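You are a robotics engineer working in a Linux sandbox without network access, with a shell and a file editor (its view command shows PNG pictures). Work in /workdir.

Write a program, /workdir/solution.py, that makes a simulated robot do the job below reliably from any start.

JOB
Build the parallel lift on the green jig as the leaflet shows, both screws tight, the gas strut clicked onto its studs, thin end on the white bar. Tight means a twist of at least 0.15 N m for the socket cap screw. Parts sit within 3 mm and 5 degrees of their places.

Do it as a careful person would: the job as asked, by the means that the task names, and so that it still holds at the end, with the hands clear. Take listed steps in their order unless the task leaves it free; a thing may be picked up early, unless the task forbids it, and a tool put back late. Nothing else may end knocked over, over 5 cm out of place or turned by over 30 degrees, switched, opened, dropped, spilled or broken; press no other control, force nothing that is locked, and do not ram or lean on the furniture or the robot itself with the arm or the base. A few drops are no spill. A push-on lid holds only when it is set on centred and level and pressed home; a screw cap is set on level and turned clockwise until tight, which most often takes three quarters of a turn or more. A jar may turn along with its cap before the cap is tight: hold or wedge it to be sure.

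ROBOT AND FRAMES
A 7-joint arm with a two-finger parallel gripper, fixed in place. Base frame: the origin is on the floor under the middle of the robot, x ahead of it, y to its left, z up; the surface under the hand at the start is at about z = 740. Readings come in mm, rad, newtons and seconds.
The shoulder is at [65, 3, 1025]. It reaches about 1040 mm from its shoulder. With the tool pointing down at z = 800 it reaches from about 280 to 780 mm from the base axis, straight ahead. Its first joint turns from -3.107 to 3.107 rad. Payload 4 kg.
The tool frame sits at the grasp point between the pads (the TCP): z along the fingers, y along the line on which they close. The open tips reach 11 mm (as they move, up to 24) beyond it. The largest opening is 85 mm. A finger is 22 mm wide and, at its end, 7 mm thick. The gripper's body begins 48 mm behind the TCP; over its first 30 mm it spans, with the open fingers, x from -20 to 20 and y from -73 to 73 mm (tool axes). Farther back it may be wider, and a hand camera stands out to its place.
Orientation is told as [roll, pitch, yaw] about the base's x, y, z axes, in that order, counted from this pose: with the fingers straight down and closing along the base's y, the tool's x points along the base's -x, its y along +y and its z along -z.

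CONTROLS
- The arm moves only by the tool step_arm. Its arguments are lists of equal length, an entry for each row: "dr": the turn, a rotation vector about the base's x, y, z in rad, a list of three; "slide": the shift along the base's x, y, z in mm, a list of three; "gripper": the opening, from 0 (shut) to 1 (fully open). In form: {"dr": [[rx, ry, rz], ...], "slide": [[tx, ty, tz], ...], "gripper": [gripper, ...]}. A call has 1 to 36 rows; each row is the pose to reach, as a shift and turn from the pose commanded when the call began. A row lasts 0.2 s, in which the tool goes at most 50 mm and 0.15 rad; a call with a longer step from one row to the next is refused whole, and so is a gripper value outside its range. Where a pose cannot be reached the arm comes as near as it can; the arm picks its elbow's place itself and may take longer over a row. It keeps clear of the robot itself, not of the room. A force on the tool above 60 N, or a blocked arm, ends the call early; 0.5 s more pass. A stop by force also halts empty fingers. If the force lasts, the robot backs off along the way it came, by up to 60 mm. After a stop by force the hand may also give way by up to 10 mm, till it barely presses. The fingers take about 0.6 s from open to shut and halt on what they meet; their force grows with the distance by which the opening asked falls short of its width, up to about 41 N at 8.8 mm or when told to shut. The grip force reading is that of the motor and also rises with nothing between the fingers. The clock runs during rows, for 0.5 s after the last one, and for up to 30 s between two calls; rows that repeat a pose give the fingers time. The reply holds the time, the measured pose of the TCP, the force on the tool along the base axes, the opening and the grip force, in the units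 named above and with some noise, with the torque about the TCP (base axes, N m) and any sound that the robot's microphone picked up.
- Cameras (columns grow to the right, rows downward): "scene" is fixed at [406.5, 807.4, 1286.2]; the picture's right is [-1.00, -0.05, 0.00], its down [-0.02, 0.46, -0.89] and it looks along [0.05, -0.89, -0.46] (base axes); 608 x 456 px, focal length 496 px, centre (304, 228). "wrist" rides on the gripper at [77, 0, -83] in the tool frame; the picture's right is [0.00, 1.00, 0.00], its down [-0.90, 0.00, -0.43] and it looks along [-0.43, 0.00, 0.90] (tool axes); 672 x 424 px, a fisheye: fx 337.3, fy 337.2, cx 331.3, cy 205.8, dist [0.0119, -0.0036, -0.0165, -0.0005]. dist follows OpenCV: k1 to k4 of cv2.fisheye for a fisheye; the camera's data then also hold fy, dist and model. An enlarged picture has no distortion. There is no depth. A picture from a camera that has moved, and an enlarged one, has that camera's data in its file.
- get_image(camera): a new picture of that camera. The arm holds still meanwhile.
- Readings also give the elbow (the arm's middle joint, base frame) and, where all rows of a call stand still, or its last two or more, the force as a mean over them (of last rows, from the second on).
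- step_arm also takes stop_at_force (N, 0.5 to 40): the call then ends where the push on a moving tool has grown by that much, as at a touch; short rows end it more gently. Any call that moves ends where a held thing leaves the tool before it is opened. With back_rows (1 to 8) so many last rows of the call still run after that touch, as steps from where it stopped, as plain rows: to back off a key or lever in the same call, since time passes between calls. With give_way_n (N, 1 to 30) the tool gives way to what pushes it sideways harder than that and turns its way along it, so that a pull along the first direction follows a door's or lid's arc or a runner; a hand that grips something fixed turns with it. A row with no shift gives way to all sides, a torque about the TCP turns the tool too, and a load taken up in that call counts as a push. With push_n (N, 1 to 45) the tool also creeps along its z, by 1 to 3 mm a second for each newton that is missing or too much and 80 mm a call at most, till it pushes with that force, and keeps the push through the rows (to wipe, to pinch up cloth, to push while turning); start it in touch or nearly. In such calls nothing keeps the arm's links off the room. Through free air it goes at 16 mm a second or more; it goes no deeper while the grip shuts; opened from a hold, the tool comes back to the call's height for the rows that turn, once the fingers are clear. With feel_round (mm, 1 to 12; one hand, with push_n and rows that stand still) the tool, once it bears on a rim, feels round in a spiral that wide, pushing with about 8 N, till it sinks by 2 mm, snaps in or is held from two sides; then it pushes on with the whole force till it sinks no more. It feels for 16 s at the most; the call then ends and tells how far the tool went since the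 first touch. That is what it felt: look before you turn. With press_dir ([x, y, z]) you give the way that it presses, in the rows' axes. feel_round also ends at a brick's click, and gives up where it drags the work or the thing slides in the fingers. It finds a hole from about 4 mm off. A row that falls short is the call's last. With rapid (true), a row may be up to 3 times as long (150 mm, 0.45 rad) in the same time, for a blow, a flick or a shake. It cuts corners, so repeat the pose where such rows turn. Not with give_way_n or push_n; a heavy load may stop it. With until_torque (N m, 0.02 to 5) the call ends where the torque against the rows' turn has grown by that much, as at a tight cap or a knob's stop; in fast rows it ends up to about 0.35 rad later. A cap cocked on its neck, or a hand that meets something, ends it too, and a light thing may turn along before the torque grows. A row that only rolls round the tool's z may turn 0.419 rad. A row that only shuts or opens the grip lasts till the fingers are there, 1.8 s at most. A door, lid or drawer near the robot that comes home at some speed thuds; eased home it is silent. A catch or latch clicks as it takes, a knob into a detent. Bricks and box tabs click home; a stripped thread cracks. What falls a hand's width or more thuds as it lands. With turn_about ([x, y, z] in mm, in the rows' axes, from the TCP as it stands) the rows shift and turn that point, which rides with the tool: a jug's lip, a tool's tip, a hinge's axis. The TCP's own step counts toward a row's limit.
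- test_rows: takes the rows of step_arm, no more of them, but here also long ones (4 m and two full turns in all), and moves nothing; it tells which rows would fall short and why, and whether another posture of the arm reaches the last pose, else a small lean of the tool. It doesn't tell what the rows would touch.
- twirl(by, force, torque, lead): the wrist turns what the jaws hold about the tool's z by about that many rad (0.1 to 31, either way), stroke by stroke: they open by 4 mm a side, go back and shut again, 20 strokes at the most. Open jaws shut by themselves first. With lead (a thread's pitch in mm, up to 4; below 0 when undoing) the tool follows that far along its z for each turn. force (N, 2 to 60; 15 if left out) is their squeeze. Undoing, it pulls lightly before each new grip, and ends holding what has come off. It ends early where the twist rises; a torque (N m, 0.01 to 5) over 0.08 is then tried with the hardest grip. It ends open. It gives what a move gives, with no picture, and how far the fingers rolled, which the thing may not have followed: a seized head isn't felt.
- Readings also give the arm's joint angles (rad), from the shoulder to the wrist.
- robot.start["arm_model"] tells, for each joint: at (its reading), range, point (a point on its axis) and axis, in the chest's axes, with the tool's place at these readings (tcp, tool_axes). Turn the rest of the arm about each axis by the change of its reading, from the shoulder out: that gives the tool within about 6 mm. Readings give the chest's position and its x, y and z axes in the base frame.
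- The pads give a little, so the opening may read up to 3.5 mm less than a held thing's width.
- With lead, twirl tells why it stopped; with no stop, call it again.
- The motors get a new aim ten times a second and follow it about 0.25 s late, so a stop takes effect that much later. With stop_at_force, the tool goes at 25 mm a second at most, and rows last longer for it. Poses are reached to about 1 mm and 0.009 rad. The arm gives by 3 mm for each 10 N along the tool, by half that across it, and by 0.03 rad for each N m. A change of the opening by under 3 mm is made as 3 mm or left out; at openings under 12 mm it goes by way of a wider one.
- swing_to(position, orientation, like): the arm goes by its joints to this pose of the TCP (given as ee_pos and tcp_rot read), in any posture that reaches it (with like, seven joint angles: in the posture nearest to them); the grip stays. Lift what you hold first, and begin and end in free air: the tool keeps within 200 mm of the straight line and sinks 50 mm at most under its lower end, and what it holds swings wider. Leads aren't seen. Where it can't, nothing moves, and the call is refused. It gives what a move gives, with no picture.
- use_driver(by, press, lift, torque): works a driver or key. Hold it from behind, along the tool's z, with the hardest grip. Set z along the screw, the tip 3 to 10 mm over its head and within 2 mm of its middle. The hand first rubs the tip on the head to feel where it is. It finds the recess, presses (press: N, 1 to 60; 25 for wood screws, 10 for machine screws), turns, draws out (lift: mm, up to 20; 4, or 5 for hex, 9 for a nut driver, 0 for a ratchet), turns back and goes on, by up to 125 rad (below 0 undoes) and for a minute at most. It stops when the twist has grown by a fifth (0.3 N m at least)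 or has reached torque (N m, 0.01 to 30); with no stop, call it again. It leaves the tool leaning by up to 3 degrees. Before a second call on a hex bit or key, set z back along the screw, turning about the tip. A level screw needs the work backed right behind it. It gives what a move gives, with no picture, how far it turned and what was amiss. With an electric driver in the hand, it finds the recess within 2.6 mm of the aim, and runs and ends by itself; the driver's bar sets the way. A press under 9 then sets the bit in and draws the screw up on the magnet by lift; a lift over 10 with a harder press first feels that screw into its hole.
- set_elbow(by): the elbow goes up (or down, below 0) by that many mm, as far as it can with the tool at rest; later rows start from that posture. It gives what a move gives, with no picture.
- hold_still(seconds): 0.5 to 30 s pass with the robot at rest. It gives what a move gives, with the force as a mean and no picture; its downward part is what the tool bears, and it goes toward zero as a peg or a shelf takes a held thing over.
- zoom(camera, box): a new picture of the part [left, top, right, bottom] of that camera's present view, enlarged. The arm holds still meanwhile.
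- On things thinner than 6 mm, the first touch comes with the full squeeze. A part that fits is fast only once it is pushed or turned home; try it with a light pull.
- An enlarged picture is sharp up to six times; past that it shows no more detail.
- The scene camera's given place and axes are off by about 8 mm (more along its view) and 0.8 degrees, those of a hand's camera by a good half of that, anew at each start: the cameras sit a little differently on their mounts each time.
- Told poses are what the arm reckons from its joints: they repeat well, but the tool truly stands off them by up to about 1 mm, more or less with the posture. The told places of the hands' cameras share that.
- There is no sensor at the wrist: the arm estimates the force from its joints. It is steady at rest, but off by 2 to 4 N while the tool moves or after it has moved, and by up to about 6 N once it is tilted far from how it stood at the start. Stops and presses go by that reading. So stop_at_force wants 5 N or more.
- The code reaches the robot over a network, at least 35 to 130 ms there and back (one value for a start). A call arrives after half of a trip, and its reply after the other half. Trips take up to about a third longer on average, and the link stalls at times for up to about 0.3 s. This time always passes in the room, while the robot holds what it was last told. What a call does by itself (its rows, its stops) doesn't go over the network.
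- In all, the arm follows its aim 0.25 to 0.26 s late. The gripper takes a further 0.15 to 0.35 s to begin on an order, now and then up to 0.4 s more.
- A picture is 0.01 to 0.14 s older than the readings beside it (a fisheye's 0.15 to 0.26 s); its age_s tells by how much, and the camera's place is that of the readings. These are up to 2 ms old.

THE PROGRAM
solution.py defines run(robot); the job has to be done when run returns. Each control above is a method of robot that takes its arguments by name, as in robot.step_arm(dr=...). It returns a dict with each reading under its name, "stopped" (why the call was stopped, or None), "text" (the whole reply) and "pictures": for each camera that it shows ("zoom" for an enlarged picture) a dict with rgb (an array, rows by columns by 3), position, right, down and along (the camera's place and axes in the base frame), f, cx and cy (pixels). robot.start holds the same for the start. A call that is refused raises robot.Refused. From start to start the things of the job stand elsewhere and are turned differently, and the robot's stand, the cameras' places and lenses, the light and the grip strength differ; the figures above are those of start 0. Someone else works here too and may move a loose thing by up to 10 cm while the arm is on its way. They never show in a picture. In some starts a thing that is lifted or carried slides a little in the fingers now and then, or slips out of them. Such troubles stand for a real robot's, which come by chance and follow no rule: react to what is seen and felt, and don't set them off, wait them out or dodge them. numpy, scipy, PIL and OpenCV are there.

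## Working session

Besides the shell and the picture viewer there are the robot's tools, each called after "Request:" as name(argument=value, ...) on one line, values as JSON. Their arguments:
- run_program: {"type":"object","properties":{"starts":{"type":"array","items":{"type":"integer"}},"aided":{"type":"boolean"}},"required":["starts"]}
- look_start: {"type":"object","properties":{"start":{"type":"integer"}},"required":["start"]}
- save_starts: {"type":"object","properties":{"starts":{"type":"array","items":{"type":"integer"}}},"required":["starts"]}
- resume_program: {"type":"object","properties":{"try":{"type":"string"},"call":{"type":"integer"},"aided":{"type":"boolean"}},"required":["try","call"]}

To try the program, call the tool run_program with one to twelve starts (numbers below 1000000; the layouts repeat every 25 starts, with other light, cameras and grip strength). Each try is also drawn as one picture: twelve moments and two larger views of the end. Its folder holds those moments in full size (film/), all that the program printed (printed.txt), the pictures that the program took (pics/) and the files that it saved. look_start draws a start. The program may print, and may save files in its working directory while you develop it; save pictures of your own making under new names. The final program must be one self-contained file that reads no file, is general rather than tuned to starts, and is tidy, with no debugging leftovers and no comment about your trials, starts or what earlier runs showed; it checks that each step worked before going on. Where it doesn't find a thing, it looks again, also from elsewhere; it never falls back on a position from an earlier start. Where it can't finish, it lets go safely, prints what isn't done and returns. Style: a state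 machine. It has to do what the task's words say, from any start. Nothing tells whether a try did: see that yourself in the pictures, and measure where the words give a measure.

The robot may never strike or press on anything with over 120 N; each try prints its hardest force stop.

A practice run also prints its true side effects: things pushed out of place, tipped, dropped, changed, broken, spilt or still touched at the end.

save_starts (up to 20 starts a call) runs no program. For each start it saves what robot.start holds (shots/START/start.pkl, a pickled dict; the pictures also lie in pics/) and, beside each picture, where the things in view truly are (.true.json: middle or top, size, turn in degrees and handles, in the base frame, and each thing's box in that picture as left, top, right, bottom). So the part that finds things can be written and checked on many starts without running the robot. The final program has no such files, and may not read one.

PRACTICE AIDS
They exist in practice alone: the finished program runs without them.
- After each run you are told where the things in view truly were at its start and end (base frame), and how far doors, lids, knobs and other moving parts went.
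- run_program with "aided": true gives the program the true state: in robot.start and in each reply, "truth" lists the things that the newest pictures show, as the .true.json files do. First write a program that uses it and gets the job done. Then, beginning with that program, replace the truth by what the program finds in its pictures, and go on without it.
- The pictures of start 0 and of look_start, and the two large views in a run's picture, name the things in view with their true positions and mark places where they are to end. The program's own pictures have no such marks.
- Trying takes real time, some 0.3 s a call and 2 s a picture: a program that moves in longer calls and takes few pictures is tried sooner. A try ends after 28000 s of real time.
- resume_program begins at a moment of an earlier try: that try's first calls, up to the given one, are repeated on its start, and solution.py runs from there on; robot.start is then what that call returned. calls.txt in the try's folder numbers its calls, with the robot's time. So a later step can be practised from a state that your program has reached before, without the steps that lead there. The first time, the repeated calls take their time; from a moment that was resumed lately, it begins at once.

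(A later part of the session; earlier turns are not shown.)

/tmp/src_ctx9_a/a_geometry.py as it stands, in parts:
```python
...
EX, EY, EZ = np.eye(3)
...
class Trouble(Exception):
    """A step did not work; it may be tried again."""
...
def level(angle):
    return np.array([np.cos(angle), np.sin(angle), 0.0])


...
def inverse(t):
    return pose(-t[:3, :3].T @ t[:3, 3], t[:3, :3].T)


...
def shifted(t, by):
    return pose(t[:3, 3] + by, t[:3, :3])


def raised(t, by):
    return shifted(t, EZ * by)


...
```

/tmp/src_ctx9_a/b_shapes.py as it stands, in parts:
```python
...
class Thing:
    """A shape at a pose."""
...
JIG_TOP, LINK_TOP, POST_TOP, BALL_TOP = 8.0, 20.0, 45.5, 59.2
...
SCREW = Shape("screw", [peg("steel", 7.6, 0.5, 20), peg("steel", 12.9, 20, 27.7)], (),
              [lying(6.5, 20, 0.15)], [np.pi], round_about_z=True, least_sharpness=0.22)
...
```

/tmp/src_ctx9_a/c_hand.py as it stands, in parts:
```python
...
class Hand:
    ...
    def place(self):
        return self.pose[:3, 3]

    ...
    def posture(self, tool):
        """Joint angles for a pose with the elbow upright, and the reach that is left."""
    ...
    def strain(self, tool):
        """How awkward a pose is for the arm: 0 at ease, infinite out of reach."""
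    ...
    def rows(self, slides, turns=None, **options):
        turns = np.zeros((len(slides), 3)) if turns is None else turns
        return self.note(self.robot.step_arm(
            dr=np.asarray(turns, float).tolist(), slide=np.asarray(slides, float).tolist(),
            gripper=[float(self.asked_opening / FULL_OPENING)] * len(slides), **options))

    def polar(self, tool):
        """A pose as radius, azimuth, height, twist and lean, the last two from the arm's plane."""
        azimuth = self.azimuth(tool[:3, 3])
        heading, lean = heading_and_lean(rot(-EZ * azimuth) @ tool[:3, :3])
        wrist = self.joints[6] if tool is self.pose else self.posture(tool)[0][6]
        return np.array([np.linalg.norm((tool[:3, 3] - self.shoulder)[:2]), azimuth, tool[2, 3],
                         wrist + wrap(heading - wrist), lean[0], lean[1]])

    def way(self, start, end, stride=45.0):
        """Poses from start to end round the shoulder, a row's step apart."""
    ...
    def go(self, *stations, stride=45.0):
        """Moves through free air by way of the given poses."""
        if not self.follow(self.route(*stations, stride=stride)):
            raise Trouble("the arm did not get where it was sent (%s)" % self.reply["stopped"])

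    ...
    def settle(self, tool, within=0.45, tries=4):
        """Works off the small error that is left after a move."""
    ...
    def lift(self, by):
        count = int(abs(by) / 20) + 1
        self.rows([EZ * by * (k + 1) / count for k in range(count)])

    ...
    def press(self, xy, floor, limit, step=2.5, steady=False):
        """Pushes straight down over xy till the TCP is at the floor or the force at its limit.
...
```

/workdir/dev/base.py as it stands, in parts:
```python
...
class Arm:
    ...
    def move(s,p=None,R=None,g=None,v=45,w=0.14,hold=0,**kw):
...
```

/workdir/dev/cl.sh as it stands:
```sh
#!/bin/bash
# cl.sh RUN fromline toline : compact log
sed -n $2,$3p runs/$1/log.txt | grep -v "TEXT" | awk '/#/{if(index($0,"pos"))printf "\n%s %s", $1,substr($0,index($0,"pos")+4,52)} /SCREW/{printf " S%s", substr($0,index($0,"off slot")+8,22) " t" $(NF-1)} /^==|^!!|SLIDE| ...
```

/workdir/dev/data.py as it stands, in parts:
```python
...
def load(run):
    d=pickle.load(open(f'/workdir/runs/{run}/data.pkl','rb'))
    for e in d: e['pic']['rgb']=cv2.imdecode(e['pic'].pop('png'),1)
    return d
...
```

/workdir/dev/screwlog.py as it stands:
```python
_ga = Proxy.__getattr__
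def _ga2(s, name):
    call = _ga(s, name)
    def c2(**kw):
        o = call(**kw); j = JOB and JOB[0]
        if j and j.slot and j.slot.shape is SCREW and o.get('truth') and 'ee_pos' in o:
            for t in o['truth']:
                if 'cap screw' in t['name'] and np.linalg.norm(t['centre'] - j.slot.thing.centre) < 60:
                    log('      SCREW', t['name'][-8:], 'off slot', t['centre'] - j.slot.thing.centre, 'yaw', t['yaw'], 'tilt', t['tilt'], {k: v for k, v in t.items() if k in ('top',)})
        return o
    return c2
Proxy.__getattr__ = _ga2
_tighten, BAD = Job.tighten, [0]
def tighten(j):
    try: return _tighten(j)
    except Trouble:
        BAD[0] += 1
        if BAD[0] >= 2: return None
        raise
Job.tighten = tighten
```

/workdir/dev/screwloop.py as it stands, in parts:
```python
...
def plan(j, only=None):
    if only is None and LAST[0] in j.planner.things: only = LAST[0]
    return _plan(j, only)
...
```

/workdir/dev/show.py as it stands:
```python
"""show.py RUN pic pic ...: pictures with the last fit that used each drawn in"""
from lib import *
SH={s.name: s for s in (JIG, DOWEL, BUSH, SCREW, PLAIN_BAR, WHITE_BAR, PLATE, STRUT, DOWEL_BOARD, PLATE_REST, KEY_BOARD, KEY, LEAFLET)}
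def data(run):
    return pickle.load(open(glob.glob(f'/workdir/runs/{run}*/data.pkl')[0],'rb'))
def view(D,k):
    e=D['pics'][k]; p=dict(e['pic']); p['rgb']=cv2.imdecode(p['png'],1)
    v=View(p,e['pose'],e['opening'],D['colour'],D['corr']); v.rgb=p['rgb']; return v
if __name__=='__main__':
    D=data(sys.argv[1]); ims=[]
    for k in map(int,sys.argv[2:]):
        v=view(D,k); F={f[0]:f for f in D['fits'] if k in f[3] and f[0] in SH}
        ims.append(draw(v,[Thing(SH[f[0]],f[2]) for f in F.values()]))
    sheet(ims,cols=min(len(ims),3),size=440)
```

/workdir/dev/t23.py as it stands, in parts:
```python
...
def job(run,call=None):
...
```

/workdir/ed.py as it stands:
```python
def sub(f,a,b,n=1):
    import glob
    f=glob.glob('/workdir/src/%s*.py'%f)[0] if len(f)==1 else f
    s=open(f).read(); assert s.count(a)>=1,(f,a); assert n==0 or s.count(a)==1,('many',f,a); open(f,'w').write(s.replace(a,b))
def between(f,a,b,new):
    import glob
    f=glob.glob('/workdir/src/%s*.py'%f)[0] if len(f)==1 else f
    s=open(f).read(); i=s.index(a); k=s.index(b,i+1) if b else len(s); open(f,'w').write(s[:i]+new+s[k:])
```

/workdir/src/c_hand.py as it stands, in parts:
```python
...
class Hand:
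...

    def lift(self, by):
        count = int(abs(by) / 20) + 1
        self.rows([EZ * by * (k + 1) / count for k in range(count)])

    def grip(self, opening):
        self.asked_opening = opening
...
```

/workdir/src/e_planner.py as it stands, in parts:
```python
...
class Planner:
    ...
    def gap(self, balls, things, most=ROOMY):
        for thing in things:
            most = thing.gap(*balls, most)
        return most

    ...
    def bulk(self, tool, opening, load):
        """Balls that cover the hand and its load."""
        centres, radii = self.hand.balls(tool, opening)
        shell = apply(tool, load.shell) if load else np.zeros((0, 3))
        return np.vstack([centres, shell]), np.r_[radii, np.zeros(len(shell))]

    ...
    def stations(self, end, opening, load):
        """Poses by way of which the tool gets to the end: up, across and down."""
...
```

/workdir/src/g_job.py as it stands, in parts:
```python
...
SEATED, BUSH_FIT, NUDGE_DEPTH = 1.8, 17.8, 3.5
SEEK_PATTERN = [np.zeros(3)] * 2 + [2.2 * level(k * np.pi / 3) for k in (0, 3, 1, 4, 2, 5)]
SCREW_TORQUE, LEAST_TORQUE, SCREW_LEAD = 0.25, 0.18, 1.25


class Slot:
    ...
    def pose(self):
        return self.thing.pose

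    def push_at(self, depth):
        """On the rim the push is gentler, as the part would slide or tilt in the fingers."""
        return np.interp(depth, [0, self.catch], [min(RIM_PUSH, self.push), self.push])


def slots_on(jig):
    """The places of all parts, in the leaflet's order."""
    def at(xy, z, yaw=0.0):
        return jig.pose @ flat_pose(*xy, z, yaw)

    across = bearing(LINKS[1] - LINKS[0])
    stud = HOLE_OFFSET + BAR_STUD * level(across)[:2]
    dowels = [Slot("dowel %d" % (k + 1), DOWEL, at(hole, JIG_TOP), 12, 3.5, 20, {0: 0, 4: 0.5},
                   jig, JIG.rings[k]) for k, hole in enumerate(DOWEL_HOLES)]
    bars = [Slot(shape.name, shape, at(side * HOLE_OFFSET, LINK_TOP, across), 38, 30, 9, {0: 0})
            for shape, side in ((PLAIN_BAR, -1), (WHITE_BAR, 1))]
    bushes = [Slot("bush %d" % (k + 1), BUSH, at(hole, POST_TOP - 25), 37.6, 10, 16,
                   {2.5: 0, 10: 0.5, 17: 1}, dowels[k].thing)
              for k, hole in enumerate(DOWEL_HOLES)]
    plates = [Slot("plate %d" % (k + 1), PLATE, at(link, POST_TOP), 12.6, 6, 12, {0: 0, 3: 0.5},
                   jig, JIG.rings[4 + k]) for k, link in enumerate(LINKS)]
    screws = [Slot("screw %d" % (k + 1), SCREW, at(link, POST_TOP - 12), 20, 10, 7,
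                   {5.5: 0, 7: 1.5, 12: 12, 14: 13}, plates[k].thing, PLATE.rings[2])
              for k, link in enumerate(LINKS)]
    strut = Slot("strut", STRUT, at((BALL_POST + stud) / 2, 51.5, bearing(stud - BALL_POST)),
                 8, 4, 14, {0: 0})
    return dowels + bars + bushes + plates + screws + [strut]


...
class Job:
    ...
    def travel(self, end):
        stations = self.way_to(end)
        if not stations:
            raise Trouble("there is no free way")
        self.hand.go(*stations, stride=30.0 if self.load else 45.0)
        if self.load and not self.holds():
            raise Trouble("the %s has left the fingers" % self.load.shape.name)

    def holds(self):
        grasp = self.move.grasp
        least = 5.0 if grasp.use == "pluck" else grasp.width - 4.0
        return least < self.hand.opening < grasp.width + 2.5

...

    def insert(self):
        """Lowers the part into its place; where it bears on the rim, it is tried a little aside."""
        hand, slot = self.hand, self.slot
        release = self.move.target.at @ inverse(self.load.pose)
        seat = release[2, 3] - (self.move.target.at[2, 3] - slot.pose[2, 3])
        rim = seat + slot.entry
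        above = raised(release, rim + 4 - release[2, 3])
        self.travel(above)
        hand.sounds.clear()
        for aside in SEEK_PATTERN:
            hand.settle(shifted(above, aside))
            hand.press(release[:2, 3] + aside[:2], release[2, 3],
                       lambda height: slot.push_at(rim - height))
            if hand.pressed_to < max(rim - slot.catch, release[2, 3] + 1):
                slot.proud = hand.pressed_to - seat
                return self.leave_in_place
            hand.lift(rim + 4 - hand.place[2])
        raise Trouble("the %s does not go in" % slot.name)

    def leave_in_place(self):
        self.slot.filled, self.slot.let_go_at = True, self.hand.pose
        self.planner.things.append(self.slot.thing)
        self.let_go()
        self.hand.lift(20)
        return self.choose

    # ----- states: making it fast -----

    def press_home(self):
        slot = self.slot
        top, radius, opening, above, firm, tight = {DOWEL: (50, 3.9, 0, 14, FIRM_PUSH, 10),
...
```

```bash
cd /workdir && cp -r src /tmp/src_ctx10_a && cat > /tmp/e1.py <<'EOF'
import sys; sys.path.insert(0,'/workdir')
from ed import *
sub('g','''SEEK_PATTERN = [np.zeros(3)] * 2 + [2.2 * level(k * np.pi / 3) for k in (0, 3, 1, 4, 2, 5)]
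SCREW_TORQUE, LEAST_TORQUE, SCREW_LEAD = 0.25, 0.18, 1.25
''','''SEEK_PATTERN = np.array([np.zeros(3)] * 2 + [level(k * np.pi / 3) for k in (0, 3, 1, 4, 2, 5)])
SCREW_TORQUE, LEAST_TORQUE, SCREW_LEAD, IN_THREAD = 0.25, 0.18, 1.25, 10.0
''')
sub('g','''at(link, POST_TOP - 12), 20, 10, 7,''','''at(link, POST_TOP - 12), 20, 4.5, 14,''')
between('g','    def insert(self):','    def leave_in_place(self):','''    def insert(self):
        """Lowers the part into its place; where it bears on a rim, it is tried a little aside.

        A screw has two rims to pass: that of the plate's hole and that of the thread below it.
        """
        def sinks_to(height, start, asides):
            for aside in asides:
                hand.lift(start[2, 3] - hand.place[2])
                hand.settle(shifted(start, aside))
                hand.press(start[:2, 3] + aside[:2], release[2, 3], lambda z: slot.push_at(rim - z))
                self.check_load()
                if hand.pressed_to < max(height, release[2, 3] + 1):
                    return True
            return False

        hand, slot = self.hand, self.slot
        release = self.move.target.at @ inverse(self.load.pose)
        seat = release[2, 3] - (self.move.target.at[2, 3] - slot.pose[2, 3])
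        rim = seat + slot.entry
        above = raised(release, rim + 4 - release[2, 3])
        self.travel(above)
        hand.sounds.clear()
        if not sinks_to(rim - slot.catch, above, 2.2 * SEEK_PATTERN):
            raise Trouble("the %s does not go in" % slot.name)
        if slot.shape is SCREW and hand.pressed_to > max(seat + IN_THREAD, release[2, 3] + 1):
            sinks_to(seat + IN_THREAD, raised(hand.pose, 2.5), 1.3 * SEEK_PATTERN[::-1])
        slot.proud = hand.pressed_to - seat
        return self.leave_in_place

''')
sub('g','''        self.hand.go(*stations, stride=30.0 if self.load else 45.0)
        if self.load and not self.holds():
            raise Trouble("the %s has left the fingers" % self.load.shape.name)
''','''        self.hand.go(*stations, stride=30.0 if self.load else 45.0)
        self.check_load()

    def check_load(self):
        if self.load and not self.holds():
            raise Trouble("the %s has left the fingers" % self.load.shape.name)
''')
sub('c','''    def lift(self, by):
        count = int(abs(by) / 20) + 1
        self.rows([EZ * by * (k + 1) / count for k in range(count)])
''','''    def lift(self, by):
        count = int(abs(by) / 20) + 1
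        if abs(by) > 1:
            self.rows([EZ * by * (k + 1) / count for k in range(count)])
''')
EOF
python /tmp/e1.py && cat src/b_shapes.py | sed -n 1,237p | grep -n "SCREW\|PLATE\|POST\|LINK" ; grep -n "def slide_in_hand" -A22 src/d_vision.py; grep -n "def mark_at" -A22 src/d_vision.py; python build.py dev resume=045_start21:684 extra=dev/screwlog.py && echo ok
```

```text
188:JIG_TOP, LINK_TOP, POST_TOP, BALL_TOP = 8.0, 20.0, 45.5, 59.2
189:LINKS = np.array([[38.0, 124.3], [-38.0, -124.3]])
191:DOWEL_HOLES = np.array([link + side * HOLE_OFFSET for link in LINKS for side in (1, -1)])
192:BALL_POST = np.array([23.5, 82.0])
196:            + [Block("black", 128, 42, JIG_TOP, LINK_TOP, 14, pose((*at, 0))) for at in LINKS]
197:            + [Block("black", 22, 46, JIG_TOP, 14, 5, pose((*(BALL_POST + [0, 10]), 0))),
198:               peg(None, 13, 14, 47, *BALL_POST), peg(None, 10, 47, BALL_TOP, *BALL_POST)]
199:            + [peg(None, 18.2, LINK_TOP, POST_TOP, *at) for at in LINKS]
202:            [Ring(*at, LINK_TOP - 1.4, 5.1) for at in DOWEL_HOLES]
203:            + [Ring(*at, POST_TOP - 0.7, 4.0) for at in LINKS])
209:SCREW = Shape("screw", [peg("steel", 7.6, 0.5, 20), peg("steel", 12.9, 20, 27.7)], (),
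217:PLATE = Shape("plate", [Block("black", 128, 42, 0, 8, 14)],
227:PLATE_REST = Shape("plate rest", [Block("blue", 190, 100, 0, 4, 9)]
516:def slide_in_hand(thing, view):
517-    """How far a held thing has slid down between the pads, where the view shows that clearly."""
518-    slides = np.arange(-1.5, 14.0)
519-    sharpness = np.array([fit(Thing(thing.shape, raised(thing.pose, -slide)), [view], 1.0,
520-                              freedoms(thing, (EX, EY, EZ / 2), ())).sharpness for slide in slides])
521-    clear = sharpness.max() > max(sharpness[slides < 2].max() + 0.025, thing.shape.least_sharpness)
522-    return slides[sharpness.argmax()] if clear else 0.0
336:def mark_at(ring, at, views, reach, others):
337-    """Where the middle of a ring of a thing at a known pose really lies, or None."""
338-    mark = Thing(Shape("mark", [], [ring]), at)
339-    mark = fit(mark, views, reach, freedoms(mark, turns=()), others)
340-    return mark.centre if mark.share > 0.6 and mark.sharpness > 0.3 else None
341-
342-
343-def sight_jig(jig, view):
344-    """The pixels at which a view shows the jig's holes."""
345-    jig = fit(jig, [view], 22, freedoms(jig, turns=()))
346-    jig = fit(jig, [view], 10, freedoms(jig, (EX, EY, EZ)))
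347-    marks = [(ring, mark_at(ring, jig.pose, [view], 1.5, [jig])) for ring in JIG.rings]
348-    return [(view, ring.centre, view.project(at)) for ring, at in marks
349-            if at is not None and jig.score > 0.5]
350-
351-
352-def calibrate(jig, sightings, height_doubt):
353-    """Finds how the camera really sits on its mount, and the jig's exact pose with it."""
354-    views = list({id(s[0]): s[0] for s in sightings}.values())
355-
356-    def unpack(x):
357-        return pose(x[:3], rot(x[3:6] / 1000)), nudged(jig, np.r_[0, 0, x[6] / 1000, x[7:10]])
358-
ok
```

Request:
resume_program(try="045_start21", call=684, aided=true)

```text
start 21: the program ran to its end; ended at 1657 s after 259 calls; force stops 0; side effects: none; picture: runs/052_start21/film.png
truly, at the start (base frame, mm): ground pivot dowel middle [386.0, 393.0, 769.0], turned -93.0 degrees; flanged bush middle [434.0, 152.0, 753.0], turned 91.0 degrees; ground pivot dowel middle [384.0, 343.0, 769.0], turned -93.0 degrees; flanged bush middle [504.0, 174.0, 753.0], turned 58.0 degrees; ground pivot dowel middle [381.0, 293.0, 769.0], turned -93.0 degrees; flanged bush middle [344.0, 305.0, 753.0], turned -4.0 degrees; ground pivot dowel middle [379.0, 243.0, 769.0], turned -93.0 degrees; flanged bush middle [309.0, 218.0, 753.0], turned -39.0 degrees; plain lift bar middle [352.0, -63.0, 750.0], turned -89.0 degrees; studded lift bar middle [626.0, 319.0, 760.0], turned -110.0 degrees; lift side plate middle [483.0, -389.0, 760.0], turned 4.0 degrees; lift side plate middle [555.0, -384.0, 760.0], turned 4.0 degrees; socket cap screw middle [640.0, -285.0, 745.0], turned 91.0 degrees; socket cap screw middle [405.0, -234.0, 745.0], turned -114.0 degrees; short gas strut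 middle [727.0, -414.0, 749.0], turned -50.0 degrees; pin and bush board middle [411.0, 317.0, 747.0], turned -93.0 degrees
truly, at the end (base frame, mm): ground pivot dowel middle [552.0, -174.0, 773.0], turned -160.0 degrees; ground pivot dowel middle [628.0, 74.0, 773.0], turned -138.0 degrees; ground pivot dowel middle [538.0, 74.0, 773.0], turned -138.0 degrees; ground pivot dowel middle [462.0, -175.0, 773.0], turned -160.0 degrees; plain lift bar middle [500.0, -50.0, 770.0], turned 73.0 degrees; studded lift bar middle [590.0, -50.0, 780.0], turned -107.0 degrees; lift side plate middle [583.0, 74.0, 790.0], turned 90.0 degrees; lift side plate middle [507.0, -175.0, 790.0], turned 91.0 degrees; socket cap screw middle [583.0, 74.0, 788.0], turned 59.0 degrees; socket cap screw middle [507.0, -174.0, 788.0], turned -144.0 degrees; short gas strut middle [568.0, -45.0, 800.0], turned -90.0 degrees; lift leaflet middle [843.0, -53.0, 873.0], turned -87.0 degrees; t-handle hex key middle [389.0, -431.0, 795.0], turned -96.0 degrees
insert: there is no free way
insert: there is no free way
aim: there is no place to look from
insert: there is no free way
insert: there is no free way
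The lift is built.
VERDICT all in place
```

```bash
cd /workdir; wc -l runs/052_start21/log.txt; grep -n "^==\|^!!\|   move\|SLIDE\|PUSHED" runs/052_start21/log.txt | cut -c1-220
```

```text
595 runs/052_start21/log.txt
1:== choose  after call 684
2:   move screw [ 640.31 -285.27  745.2 ] final cost 0.0+0.0+3.5 open 27 27 from [660.84  -0.46 764.98  -0.07  -0.     0.  ] to [531.34   0.17 809.78  -1.74  -1.4    0.24]
4:== inspect screw 1 after call 684
8:   move screw [ 640.41 -285.46  745.2 ] final cost 0.0+0.0+3.5 open 27 27 from [661.    -0.46 764.98  -0.08  -0.     0.  ] to [531.34   0.17 809.78  -1.74  -1.4    0.24]
9:== take screw 1 after call 686
19:== aim screw 1 after call 692
26:      SLIDE 0.0
27:== insert screw 1 after call 695
28:!! insert Trouble('there is no free way')
29:== recover screw 1 after call 695
34:== aim screw 1 after call 697
41:      SLIDE 2.5
42:== insert screw 1 after call 700
43:!! insert Trouble('there is no free way')
44:== recover screw 1 after call 700
49:== put_away screw 1 after call 702
50:== lay_down screw 1 after call 702
73:== leave_on_table screw 1 after call 713
77:== choose screw 1 after call 715
79:   move screw [ 648.44 -298.9   745.2 ] final cost 0.0+0.0+3.5 open 27 27 from [674.22  -0.47 764.98  -0.05   0.     0.  ] to [531.34   0.17 809.78  -1.74  -1.4    0.24]
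81:== inspect screw 1 after call 716
96:   move screw [ 651.11 -298.83  745.2 ] final cost 0.0+0.0+3.5 open 27 27 from [676.52  -0.47 764.98  -0.1   -0.     0.  ] to [531.34   0.17 809.78  -1.74  -1.4    0.24]
98:== take screw 1 after call 722
108:== aim screw 1 after call 728
109:!! aim Trouble('there is no place to look from')
110:== recover screw 1 after call 728
115:== put_away screw 1 after call 730
116:== lay_down screw 1 after call 730
139:== leave_on_table screw 1 after call 741
143:== choose screw 1 after call 743
145:   move screw [ 648.44 -298.9   745.2 ] final cost 0.0+0.0+3.5 open 27 27 from [674.22  -0.47 764.98  -0.05   0.     0.  ] to [531.34   0.17 809.78  -1.74  -1.4    0.24]
147:== inspect screw 1 after call 744
162:   move screw [ 648.77 -298.56  745.2 ] final cost 0.0+0.0+3.5 open 27 27 from [674.29  -0.47 764.98  -0.11   0.    -0.  ] to [531.34   0.17 809.78  -1.74  -1.4    0.24]
164:== take screw 1 after call 750
174:== aim screw 1 after call 756
181:      SLIDE 0.0
182:== insert screw 1 after call 759
183:!! insert Trouble('there is no free way')
184:== recover screw 1 after call 759
189:== aim screw 1 after call 761
196:      SLIDE 0.0
197:== insert screw 1 after call 764
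198:!! insert Trouble('there is no free way')
199:== recover screw 1 after call 764
204:== put_away screw 1 after call 766
205:== lay_down screw 1 after call 766
224:== leave_on_table screw 1 after call 775
228:== choose screw 1 after call 777
230:   move screw [ 648.44 -298.9   745.2 ] final cost 0.0+0.0+3.5 open 27 27 from [674.22  -0.47 764.98  -0.05   0.     0.  ] to [531.34   0.17 809.78  -1.74  -1.4    0.24]
232:== inspect screw 1 after call 778
247:   move screw [ 648.57 -299.19  745.2 ] final cost 0.0+0.0+3.5 open 27 27 from [674.41  -0.47 764.98  -0.11  -0.     0.  ] to [531.34   0.17 809.78  -1.74  -1.4    0.24]
249:== take screw 1 after call 784
259:== aim screw 1 after call 790
266:      SLIDE 0.0
267:== insert screw 1 after call 793
304:== leave_in_place screw 1 after call 805
310:== choose screw 1 after call 807
313:   move screw [ 648.15 -299.91  745.2 ] final cost 0.0+0.0+3.5 open 27 27 from [674.41  -0.47 764.98  -0.11  -0.     0.  ] to [530.99   0.17 809.78  -1.74  -1.4    0.25]
314:== tighten screw 1 after call 808
356:   PUSHED proud 0.56
357:== choose screw 1 after call 827
358:   move screw [ 405.62 -234.71  745.2 ] final cost 0.9+1.5+4.2 open 27 27 from [404.52  -0.58 768.3    2.76  -0.18  -0.05] to [483.55  -0.42 811.58   1.72   1.28   0.23]
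360:== inspect screw 2 after call 827
364:   move screw [ 405.49 -234.53  745.2 ] final cost 0.9+1.5+4.2 open 27 27 from [404.32  -0.58 768.3    2.76  -0.18  -0.05] to [483.55  -0.42 811.58   1.72   1.28   0.23]
366:== take screw 2 after call 829
377:== aim screw 2 after call 836
384:      SLIDE 0.0
385:== insert screw 2 after call 839
425:== leave_in_place screw 2 after call 852
431:== choose screw 2 after call 854
434:   move screw [ 405.54 -234.52  745.2 ] final cost 0.9+1.5+4.2 open 27 27 from [404.32  -0.58 768.3    2.76  -0.18  -0.05] to [483.29  -0.42 811.58   1.73   1.28   0.23]
435:== tighten screw 2 after call 855
481:   PUSHED proud 0.56
482:== choose screw 2 after call 876
483:   move strut [ 727.83 -414.1   748.04] final cost 0.2+0.3+0.3 open 31 31 from [764.54  -0.55 766.71  -0.32  -0.06  -0.19] to [509.2   -0.05 818.21  -1.53  -0.2   -0.01]
484:== inspect strut after call 876
490:   move strut [ 727.55 -414.65  748.04] final cost 0.2+0.3+0.3 open 31 31 from [764.59  -0.55 766.71  -0.32  -0.06  -0.19] to [509.2   -0.05 818.21  -1.53  -0.2   -0.01]
491:== take strut after call 880
503:== aim strut after call 888
507:      SLIDE 0.0
508:== insert strut after call 890
529:== leave_in_place strut after call 900
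533:== choose strut after call 902
535:   move strut [ 727.55 -414.65  748.04] final cost 0.2+0.3+0.3 open 31 31 from [764.59  -0.55 766.71  -0.32  -0.06  -0.19] to [509.2   -0.05 818.21  -1.53  -0.2   -0.01]
536:== click_on strut after call 903
556:   PUSHED proud 0.16
576:   PUSHED proud -0.24
577:== choose strut after call 941
578:   move strut [ 727.55 -414.65  748.04] final cost 0.2+0.3+0.3 open 31 31 from [764.59  -0.55 766.71  -0.32  -0.06  -0.19] to [509.2   -0.05 818.21  -1.53  -0.2   -0.01]
579:== withdraw  after call 941
```

```bash
cd /workdir && dev/cl.sh 052_start21 9 48; echo ------; dev/cl.sh 052_start21 98 114; echo -----; dev/cl.sh 052_start21 249 313;  echo -----; dev/cl.sh 052_start21 366 431; cat dev/t23.py dev/t44.py
```

```text
== take screw 1 after call 686
#687 [ 652.6 -292.9 799.4] F [-0.6 0. -0.1] w 26.9 j2 
 fit r3.0 f3 screw [ 640.16 -285.76 745.2 ] yaw -29.9 sc 0.77 sh 0.16 wk 0.00 share 1.00 moved [-0.25 -0.3 0. ] turn 0.8 pics [0, 1]
 fit r0.5 f- screw [ 640.05 -285.73 745.2 ] yaw -30.2 sc 0.74 sh 0.17 wk 0.00 share 1.00 moved [-0.11 0.03 0. ] turn 0.2 pics [1]
#689 [ 652.7 -292.8 785.8] F [-0.4 -0.5 -0.2] w 26.9 j2 
#690 [ 652.5 -293. 764.9] F [ 0.4 -0.7 -1.6] w 26.9 j2 
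#691 [ 652.6 -292.9 765. ] F [ 0.4 0.1 -0.2] w 12.8 j2 
#692 [ 652.3 -292.9 780.3] F [ 0.2 -0.9 -1.3] w 12.8 j2 H [-1.1 -0.32 -0.36] t81/82
== aim screw 1 after call 692
#693 [627.2 118.9 829.5] F [0.9 1.1 0.2] w 12.8 j2 0.90 H [-0.57 -0.18 -0.18] t29/28
 fit r4.0 f2 plate [582.82 74.14 789.14] yaw -0.0 sc 0.35 sh 0.38 wk 0.00 share 0.36 moved [-0.67 0. 0. ] turn 0.0 pics [2]
 fit r1.8 f2 mark [582.86 74.45 792.84] yaw -0.0 sc 0.00 sh 0.53 wk 0.00 share 1.00 moved [0.03 0.31 0. ] turn 0.0 pics [2]
 SLIDE 0.0
== insert screw 1 after call 695
!! insert Trouble('there is no free way')
== recover screw 1 after call 695
#696 [627.3 119.5 860.4] F [-0.6 -0.3 0.9] w 12.8 j2 0.9 H [-0.29 -0.16 0.4 ] t29/28
#697 [627.6 119. 860.5] F [0.7 0.9 0.3] w 12.5 j2 0.38 H [-0.35 0.12 -0.1 ] t29/28
== aim screw 1 after call 697
#698 [627.1 119. 829.4] F [-0.2 0.9 -0.6] w 12.5 j2 0.3 H [-0.46 -0.35 -0.05] t29/29
 fit r4.0 f2 plate [582.61 74.18 789.14] yaw -0.0 sc 0.34 sh 0.37 wk 0.00 share 0.37 moved [-0.88 0.04 0. ] turn 0.0 pics [4]
 fit r1.8 f2 mark [582.64 74.49 792.84] yaw -0.0 sc 0.00 sh 0.52 wk 0.00 share 1.00 moved [0.03 0.31 0. ] turn 0.0 pics [4]
 SLIDE 2.5
== insert screw 1 after call 700
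!! insert Trouble('there is no free way')
== recover screw 1 after call 700
#701 [627.3 119.3 859.5] F [-0.3 1.2 -0.9] w 12.5 j2 0.3 H [ 1.79 -1.29 -0.23] t29/29
#702 [627.2 118.7 860.2] F [1. 1.3 0.7] w 12.5 j2 0.19 H [ 1.87 -1.5 -0.86] t29/29
------

== take screw 1 after call 722
#723 [ 663.2 -307. 799.3] F [0.2 0.1 0.4] w 27.5 j2 -0.
 fit r3.0 f3 screw [ 650.61 -299.45 745.2 ] yaw -30.1 sc 0.74 sh 0.15 wk 0.00 share 1.00 moved [-0.5 -0.62 0. ] turn 2.6 pics [6, 7, 8, 9]
 fit r0.5 f- screw [ 650.63 -299.45 745.2 ] yaw -30.3 sc 0.74 sh 0.17 wk 0.00 share 1.00 moved [0.02 0. 0. ] turn 0.2 pics [9]
#725 [ 662.5 -306.4 784.9] F [-0.3 -0.7 -0.6] w 27.5 j2 
#726 [ 663. -306.9 765.7] F [ 1.3 -0.1 -0.9] w 27.5 j2 
#727 [ 663. -307. 765.8] F [ 1.2 -0.2 -0.8] w 12.8 j2 
#728 [ 662.7 -306.5 781. ] F [ 1.1 -1.1 0.1] w 12.8 j2 H [-0.3 -0.15 0.5 ] t81/81
== aim screw 1 after call 728
!! aim Trouble('there is no place to look from')
== recover screw 1 after call 728
#729 [ 663.5 -306.9 844.8] F [-0.7 -2.2 0. ] w 12.8 j2 H [-1.06 -0.2 0.39] t81/82
#730 [ 663.4 -306.7 844.4] F [ 1.2 -0.9 -0.4] w 12.8 j2 H [-0.88 -0.03 -0.01] t81/82
-----

== take screw 1 after call 784
#785 [ 660.8 -307.2 800.2] F [ 1. -1.3 0.6] w 27.5 j2 
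 fit r3.0 f3 screw [ 648.15 -299.91 745.2 ] yaw -30.2 sc 0.75 sh 0.15 wk 0.00 share 1.00 moved [-0.42 -0.72 0. ] turn 3.0 pics [18, 19, 20, 21]
 fit r0.5 f- screw [ 648.01 -299.78 745.2 ] yaw -30.3 sc 0.75 sh 0.18 wk 0.00 share 1.00 moved [-0.14 0.13 0. ] turn 0.0 pics [21]
#787 [ 660.7 -306.8 785.2] F [-0.4 -1. -1.9] w 27.5 j2 
#788 [ 660.1 -307.2 764.6] F [ 1. -0.2 0.6] w 27.5 j2 
#789 [ 660.1 -307.2 764.7] F [ 1. -0.3 0.8] w 12.8 j2 
#790 [ 659.9 -306.4 780.5] F [ 0. -1.7 0.1] w 12.8 j2 H [-0.88 0.07 0.1 ] t80/81
== aim screw 1 after call 790
#791 [627.5 118.4 829.7] F [0.6 1.6 0.7] w 12.8 j2 0.96 H [ 0. -0.21 0.4 ] t30/29
 fit r4.0 f2 plate [583.05 74.07 789.14] yaw -0.0 sc 0.33 sh 0.38 wk 0.00 share 0.36 moved [-0.43 -0.08 0. ] turn 0.0 pics [22]
 fit r1.8 f2 mark [583.05 74.32 792.84] yaw -0.0 sc 0.00 sh 0.52 wk 0.00 share 1.00 moved [-0.01 0.25 0. ] turn 0.0 pics [22]
 SLIDE 0.0
== insert screw 1 after call 793
#794 [583.1 90.9 827.8] F [0.2 1.6 1.1] w 12.8 j2 0.85 H [ 0. 0.12 -0.11] t2/0 S [-0.47 0.3 23.76] y t2
#795 [583.2 91.1 825.5] F [0.7 1. 0.7] w 12.8 j2 0.85 H [-0.66 0.23 0.2 ] t2/0 S [-0.47 0.3 20.76] y t2
#796 [583.2 91. 822.9] F [1.4 0.5 0.8] w 12.8 j2 0.85 H [-0.08 0.23 0. ] t2/0 S [-0.47 0.3 18.76] y t2
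#797 [583.4 91. 820.7] F [1. 1.8 0.7] w 12.8 j2 0.85 H [-0.87 0.39 0.13] t2/0 S [-0.47 0.3 15.76] y t2
#798 [583. 91.2 818. ] F [0. 1.5 1.5] w 12.8 j2 0.85 H [-0.15 0.03 0.22] t2/0 S [-0.47 0.3 13.76] y t2
#799 [582.9 91.1 815.3] F [0.8 0.2 2. ] w 12.8 j2 0.85 H [-0.46 -0.08 0.17] t2/0 S [-0.47 0.3 10.76] y t2
#800 [583.1 91.4 812.8] F [1.1 1.2 0.3] w 12.5 j2 0.85 H [-0.91 0.12 0.54] t0/0 S [-0.47 0.3 7.76] y t0
#801 [583.1 91.4 812.7] F [-0.3 0.9 5. ] w 12.5 j2 0.8 H [-0.85 0.07 0.5 ] t0/0 S [-0.47 0.3 7.76] y t0
#802 [583.1 91.4 812.6] F [-1.2 0.8 9.9] w 12.5 j2 0.8 H [-0.81 0.11 0.44] t0/0 S [-0.47 0.3 7.76] y t0
#803 [583.1 91.5 812.6] F [-0.2 1.6 13.1] w 12.5 j2 0.8 H [-0.84 0.18 0.5 ] t0/0 S [-0.47 0.3 7.76] y t0
#804 [583.1 91.5 812.4] F [-1.1 1.4 17.8] w 12.8 j2 0.8 H [-0.74 0.19 0.4 ] t0/1 S [-0.47 0.3 7.76] y t0
#805 [583.1 91.4 812.6] F [0.8 1.6 2.5] w 12.5 j2 0.85 H [-0.77 0.16 0.47] t0/0 S [-0.47 0.3 7.76] y t0
== leave_in_place screw 1 after call 805
#806 [583.1 91.4 812.6] F [0.5 1.2 1.9] w 27.5 j2 0.85 H [-0.77 0.16 0.47] t0/0 S [-0.47 0.3 7.76] y t0
#807 [583.4 91.6 832.2] F [ 1.3 0.4 -0.1] w 27.5 j2 0.8 S [-0.47 0.3 7.76] y t0
== choose screw 1 after call 807
#808 [583.5 91.3 832.2] F [ 1. -0.5 0. ] w 27.5 j2 0.2 S [-0.47 0.3 7.76] y t0
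 move screw [ 648.15 -299.91 745.2 ] final cost 0.0+0.0+3.5 open 27 27 from [674.41 -0.47 764.98 -0.11 -0. 0. ] to [530.99 0.17 809.78 -1.74 -1.4 0.25]
-----

== take screw 2 after call 829
#830 [ 398.8 -219.8 798.8] F [-1. -0.1 0.7] w 26.9 j2 
 fit r3.0 f3 screw [ 405.54 -234.52 745.2 ] yaw 124.7 sc 0.75 sh 0.20 wk 0.00 share 1.00 moved [0.05 0.01 0. ] turn 0.2 pics [24, 25]
 fit r0.5 f- screw [ 405.65 -234.61 745.2 ] yaw 125.1 sc 0.72 sh 0.20 wk 0.00 share 1.00 moved [ 0.11 -0.09 0. ] turn 0.4 pics [25]
#832 [ 399.3 -220.1 785.2] F [-0.8 -1.3 0.9] w 26.9 j2 
#833 [ 399.4 -220.8 768.6] F [-0.4 -0.4 0.6] w 26.9 j2 
#834 [ 399.7 -219.5 768.2] F [-0.2 -0.1 0.4] w 26.9 j2 
#835 [ 399.7 -219.5 768.1] F [-0.5 0.1 0.6] w 12.8 j2 
#836 [ 399.6 -219.7 784.4] F [-0.6 0.3 0.1] w 12.8 j2 H [ 0.19 0.22 -0.75] t81/81
== aim screw 2 after call 836
#837 [ 522.4 -250.9 831.1] F [ 1.7 -2.4 2.6] w 12.8 j2 H [-0.21 -0.22 -0.25] t1/0
 fit r4.0 f2 plate [ 506.96 -175.57 789.14] yaw -0.0 sc 0.45 sh 0.34 wk 0.00 share 0.30 moved [-0.47 -0.66 0. ] turn 0.0 pics [26]
 fit r1.8 f2 mark [ 506.96 -175.64 792.84] yaw -0.0 sc 0.00 sh 0.59 wk 0.00 share 1.00 moved [-0.01 -0.07 0. ] turn 0.0 pics [26]
 SLIDE 0.0
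== insert screw 2 after call 839
#840 [ 502.3 -194.9 830.1] F [ 0.9 -0.6 2.9] w 12.8 j2 H [-0.22 -0.18 -0.23] t1/0 S [-0.4 -0.12 23.76] y t1
#841 [ 501.8 -195.5 829.9] F [ 0.1 -0.1 2.3] w 12.8 j2 H [-0.17 -0.58 -0.77] t1/0 S [-1.4 -1.12 23.76] y t1
#842 [ 502.3 -195.3 827.4] F [ 0.9 -0.9 0.4] w 12.8 j2 H [ 0.56 -0.28 -0.04] t1/0 S [-0.4 -0.12 21.76] y t1
#843 [ 502. -195.6 825. ] F [0. 0.7 2.7] w 12.8 j2 -0. H [ 0.03 -0.06 0.44] t1/0 S [-0.4 -0.12 18.76] y t1
#844 [ 501.9 -195.5 822.9] F [-0.4 -1.2 3.5] w 12.8 j2 H [0.11 0.06 0.35] ya t1/0 S [-0.4 -0.12 16.76] y t1
#845 [ 502.1 -195.3 820.1] F [ 0.3 -1.7 1.9] w 12.8 j2 H [-0.15 -0.08 0.16] t1/0 S [-0.4 -0.12 13.76] y t1
#846 [ 502.1 -195.5 817.7] F [ 0.2 -1.9 1.5] w 12.8 j2 H [ 0.04 0.1 -0.69] t1/0 S [-0.4 -1.12 11.76] y t1
#847 [ 502.1 -195.4 815.1] F [ 0.2 -2.8 1.3] w 12.5 j2 H [ 0.12 -0.36 1.2 ] t2/0 S [-0.4 0.88 8.76] y t2
#848 [ 502.1 -195.3 814.5] F [ 0.2 -3. 6. ] w 12.5 j2 H [-0.31 -0.35 1.2 ] t0/0 S [-0.4 0.88 7.76] y t0
#849 [ 502.1 -195.3 814.4] F [-0.6 -3. 9.7] w 12.5 j2 H [-0.31 -0.32 1.12] t0/0 S [-0.4 0.88 7.76] y t0
#850 [ 502.1 -195.4 814.3] F [-1.3 -3.2 15. ] w 12.5 j2 H [-0.32 -0.4 1.12] t0/1 S [-0.4 0.88 7.76] y t0
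#851 [ 502.1 -195.5 814.2] F [ 0. -2.6 18.3] w 12.5 j2 H [-0.33 -0.46 1.13] t0/1 S [-0.4 0.88 7.76] y t0
#852 [ 502.1 -195.4 814.5] F [ 1.3 -2. 2.8] w 12.5 j2 H [-0.31 -0.38 1.28] t0/0 S [-0.4 0.88 7.76] y t0
== leave_in_place screw 2 after call 852
#853 [ 502. -195.5 814.5] F [ 1.5 -2.1 1.8] w 26.9 j2 H [-0.28 -0.31 1.39] t0/0 S [-0.4 0.88 7.76] y t0
#854 [ 502.1 -195.1 834.6] F [ 1.3 -0.7 1.2] w 26.9 j2 S [-0.4 0.88 7.76] y t0
== choose screw 2 after call 854
"""world(RUN, call): Job restored from the snapshot at a choose state"""
from show import *
class R:
    Refused=KeyError
    def __init__(s,n): s.start=pickle.load(open(f'/workdir/shots/{n}/start.pkl','rb'))
_D={}
def job(run,call=None):
    D=_D[run]=_D.get(run) or data(run); call=call or max(D['snaps']); s=D['snaps'][call]
    j=Job(R(4)); j.hand.shoulder=np.array(s['start']['chest position'])+np.r_[s['start']['arm_model']['point'][0][:2],0]
    j.jig = Thing(JIG, s['jig']); j.eye.correction, j.eye.table_colour = s['corr'], s['colour']
    j.planner.table, j.planner.floor = s['table'], s['floor']; j.slots = slots_on(j.jig)
    for slot, d in zip(j.slots, s['slots']):
        d = dict(d); slot.thing.pose = d.pop('at'); vars(slot).update(d)
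    j.planner.things = j.built + [Thing(SH[n], p) for n, p in s['loose']]
    j.slot=next((x for x in j.slots if not x.done),None)
    return j,D
def sh(t): return '%s %s tilt %.0f post %d sc %.2f sh %.2f'%(t.shape.name,t.centre,np.degrees(angle_from_up(t.pose[:3,2])),t.posture,t.score,t.sharpness)
def mv(m): return m and (m.grasp.use,m.grasp.width,'final' if m.final else 'stage','%.1f+%.1f+%.1f'%(m.grasp.cost,m.source.cost,m.target.cost),apply(m.target.at,m.thing.shape.centre))
from t23 import *
import time,glob
runs=sys.argv[1:]
for r in runs:
    D=data(r)
    for c,s in sorted(D['snaps'].items()):
        nd=[k for k,x in enumerate(s['slots']) if not x['done']]
        if not nd or nd[0] not in (12,13) or s['slots'][nd[0]]['filled'] or s['slots'][nd[0]].get('picks',0): continue
        j,_=job(r,c); t=time.time(); out=[]
        for _ in range(2):
            m=j.plan()
            if not m: out.append('NONE'); break
            T=m.source.at@m.grasp.tool; U=m.target.at@m.grasp.tool
            lean=lambda T: np.arccos(-T[2,2])*np.sign(T[2,0] or 1)
            out.append('%s %.1f+%.1f+%.1f p %.2f l %.2f h %.1f'%('final' if m.final else m.grasp.use,m.grasp.cost,m.source.cost,m.target.cost,lean(T),lean(U),m.target.at[2,3]-j.slot.pose[2,3]))
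            if m.final: break
            m.thing.pose=m.target.at
        print(r,j.slot.name,j.slot.pose[:2,3].round(),' | '.join(out),'%.0fs'%(time.time()-t),flush=True)
```

```bash
cd /workdir/dev && cat > t45.py <<'EOF'
from t23 import *
j,D=job('052_start21',684)
m=j.plan(); j.move=m
U=m.target.at@m.grasp.tool
h=j.hand
def q(T): a,s=h.posture(T); return a.round(2),round(s),round(h.strain(T),2)
print('target',q(U)); print('target+45',q(raised(U,45))); print('target+100',q(raised(U,100)))
p=D['pics'][2]; h.pose=p['pose']; h.joints=h.posture(h.pose)[0]; h.opening=12.8
print('look',q(h.pose), h.polar(h.pose)); print('end polar',h.polar(U))
j.load=Thing(SCREW,inverse(m.grasp.tool)); j.planner.things.remove(m.thing)
end=raised(U,18.5)
for T in h.way(h.pose,end,25): print(q(T), round(j.planner.gap(j.planner.bulk(T,12.8,j.load),j.planner.things,20),1))
print(j.planner.stations(end,12.8,j.load))
EOF
python t45.py; grep "#693\|#794\|#837\|#840" ../runs/052_start21/log.txt; grep -n "^ *69[3]\b\|^ *794\b" ../runs/052_start21/calls.txt | cut -c1-300
```

```text
target (array([ 0.65,  1.48,  0.  ,  0.8 ,  1.  ,  1.93, -2.44]), 57, np.float64(0.65))
target+45 (array([ 0.65,  1.39,  0.  ,  0.87,  1.01,  1.95, -2.42]), 66, np.float64(0.62))
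target+100 (array([ 0.65,  1.29,  0.  ,  0.92,  1.03,  1.97, -2.37]), 74, inf)
look (array([ 0.66,  1.49,  0.  ,  0.65,  1.07,  1.92, -2.79]), 37, np.float64(1.22)) [579.53   0.21 829.5   -2.19  -1.37   0.16]
end polar [531.34   0.17 809.78  -1.74  -1.4    0.24]
(array([ 0.66,  1.48,  0.  ,  0.7 ,  1.06,  1.93, -2.7 ]), 43, np.float64(1.07)) 5.4
(array([ 0.66,  1.47,  0.  ,  0.74,  1.04,  1.93, -2.61]), 49, np.float64(0.93)) 4.6
(array([ 0.65,  1.45,  0.  ,  0.79,  1.02,  1.93, -2.52]), 55, np.float64(0.79)) 4.3
(array([ 0.65,  1.44,  0.  ,  0.83,  1.  ,  1.94, -2.43]), 61, np.float64(0.64)) 4.5
None
   #693 step_arm n32  pos [627.2 118.9 829.5] F [0.9 1.1 0.2] w 12.8 j2 0.90  
   #794 step_arm n11  pos [583.1  90.9 827.8] F [0.2 1.6 1.1] w 12.8 j2 0.85  
   #837 step_arm n30  pos [ 522.4 -250.9  831.1] F [ 1.7 -2.4  2.6] w 12.8 j2 -0.66  
   #840 step_arm n9  pos [ 502.3 -194.9  830.1] F [ 0.9 -0.6  2.9] w 12.8 j2 -0.67  
693:693 914.9 s step_arm
794:794 1094.3 s step_arm
```

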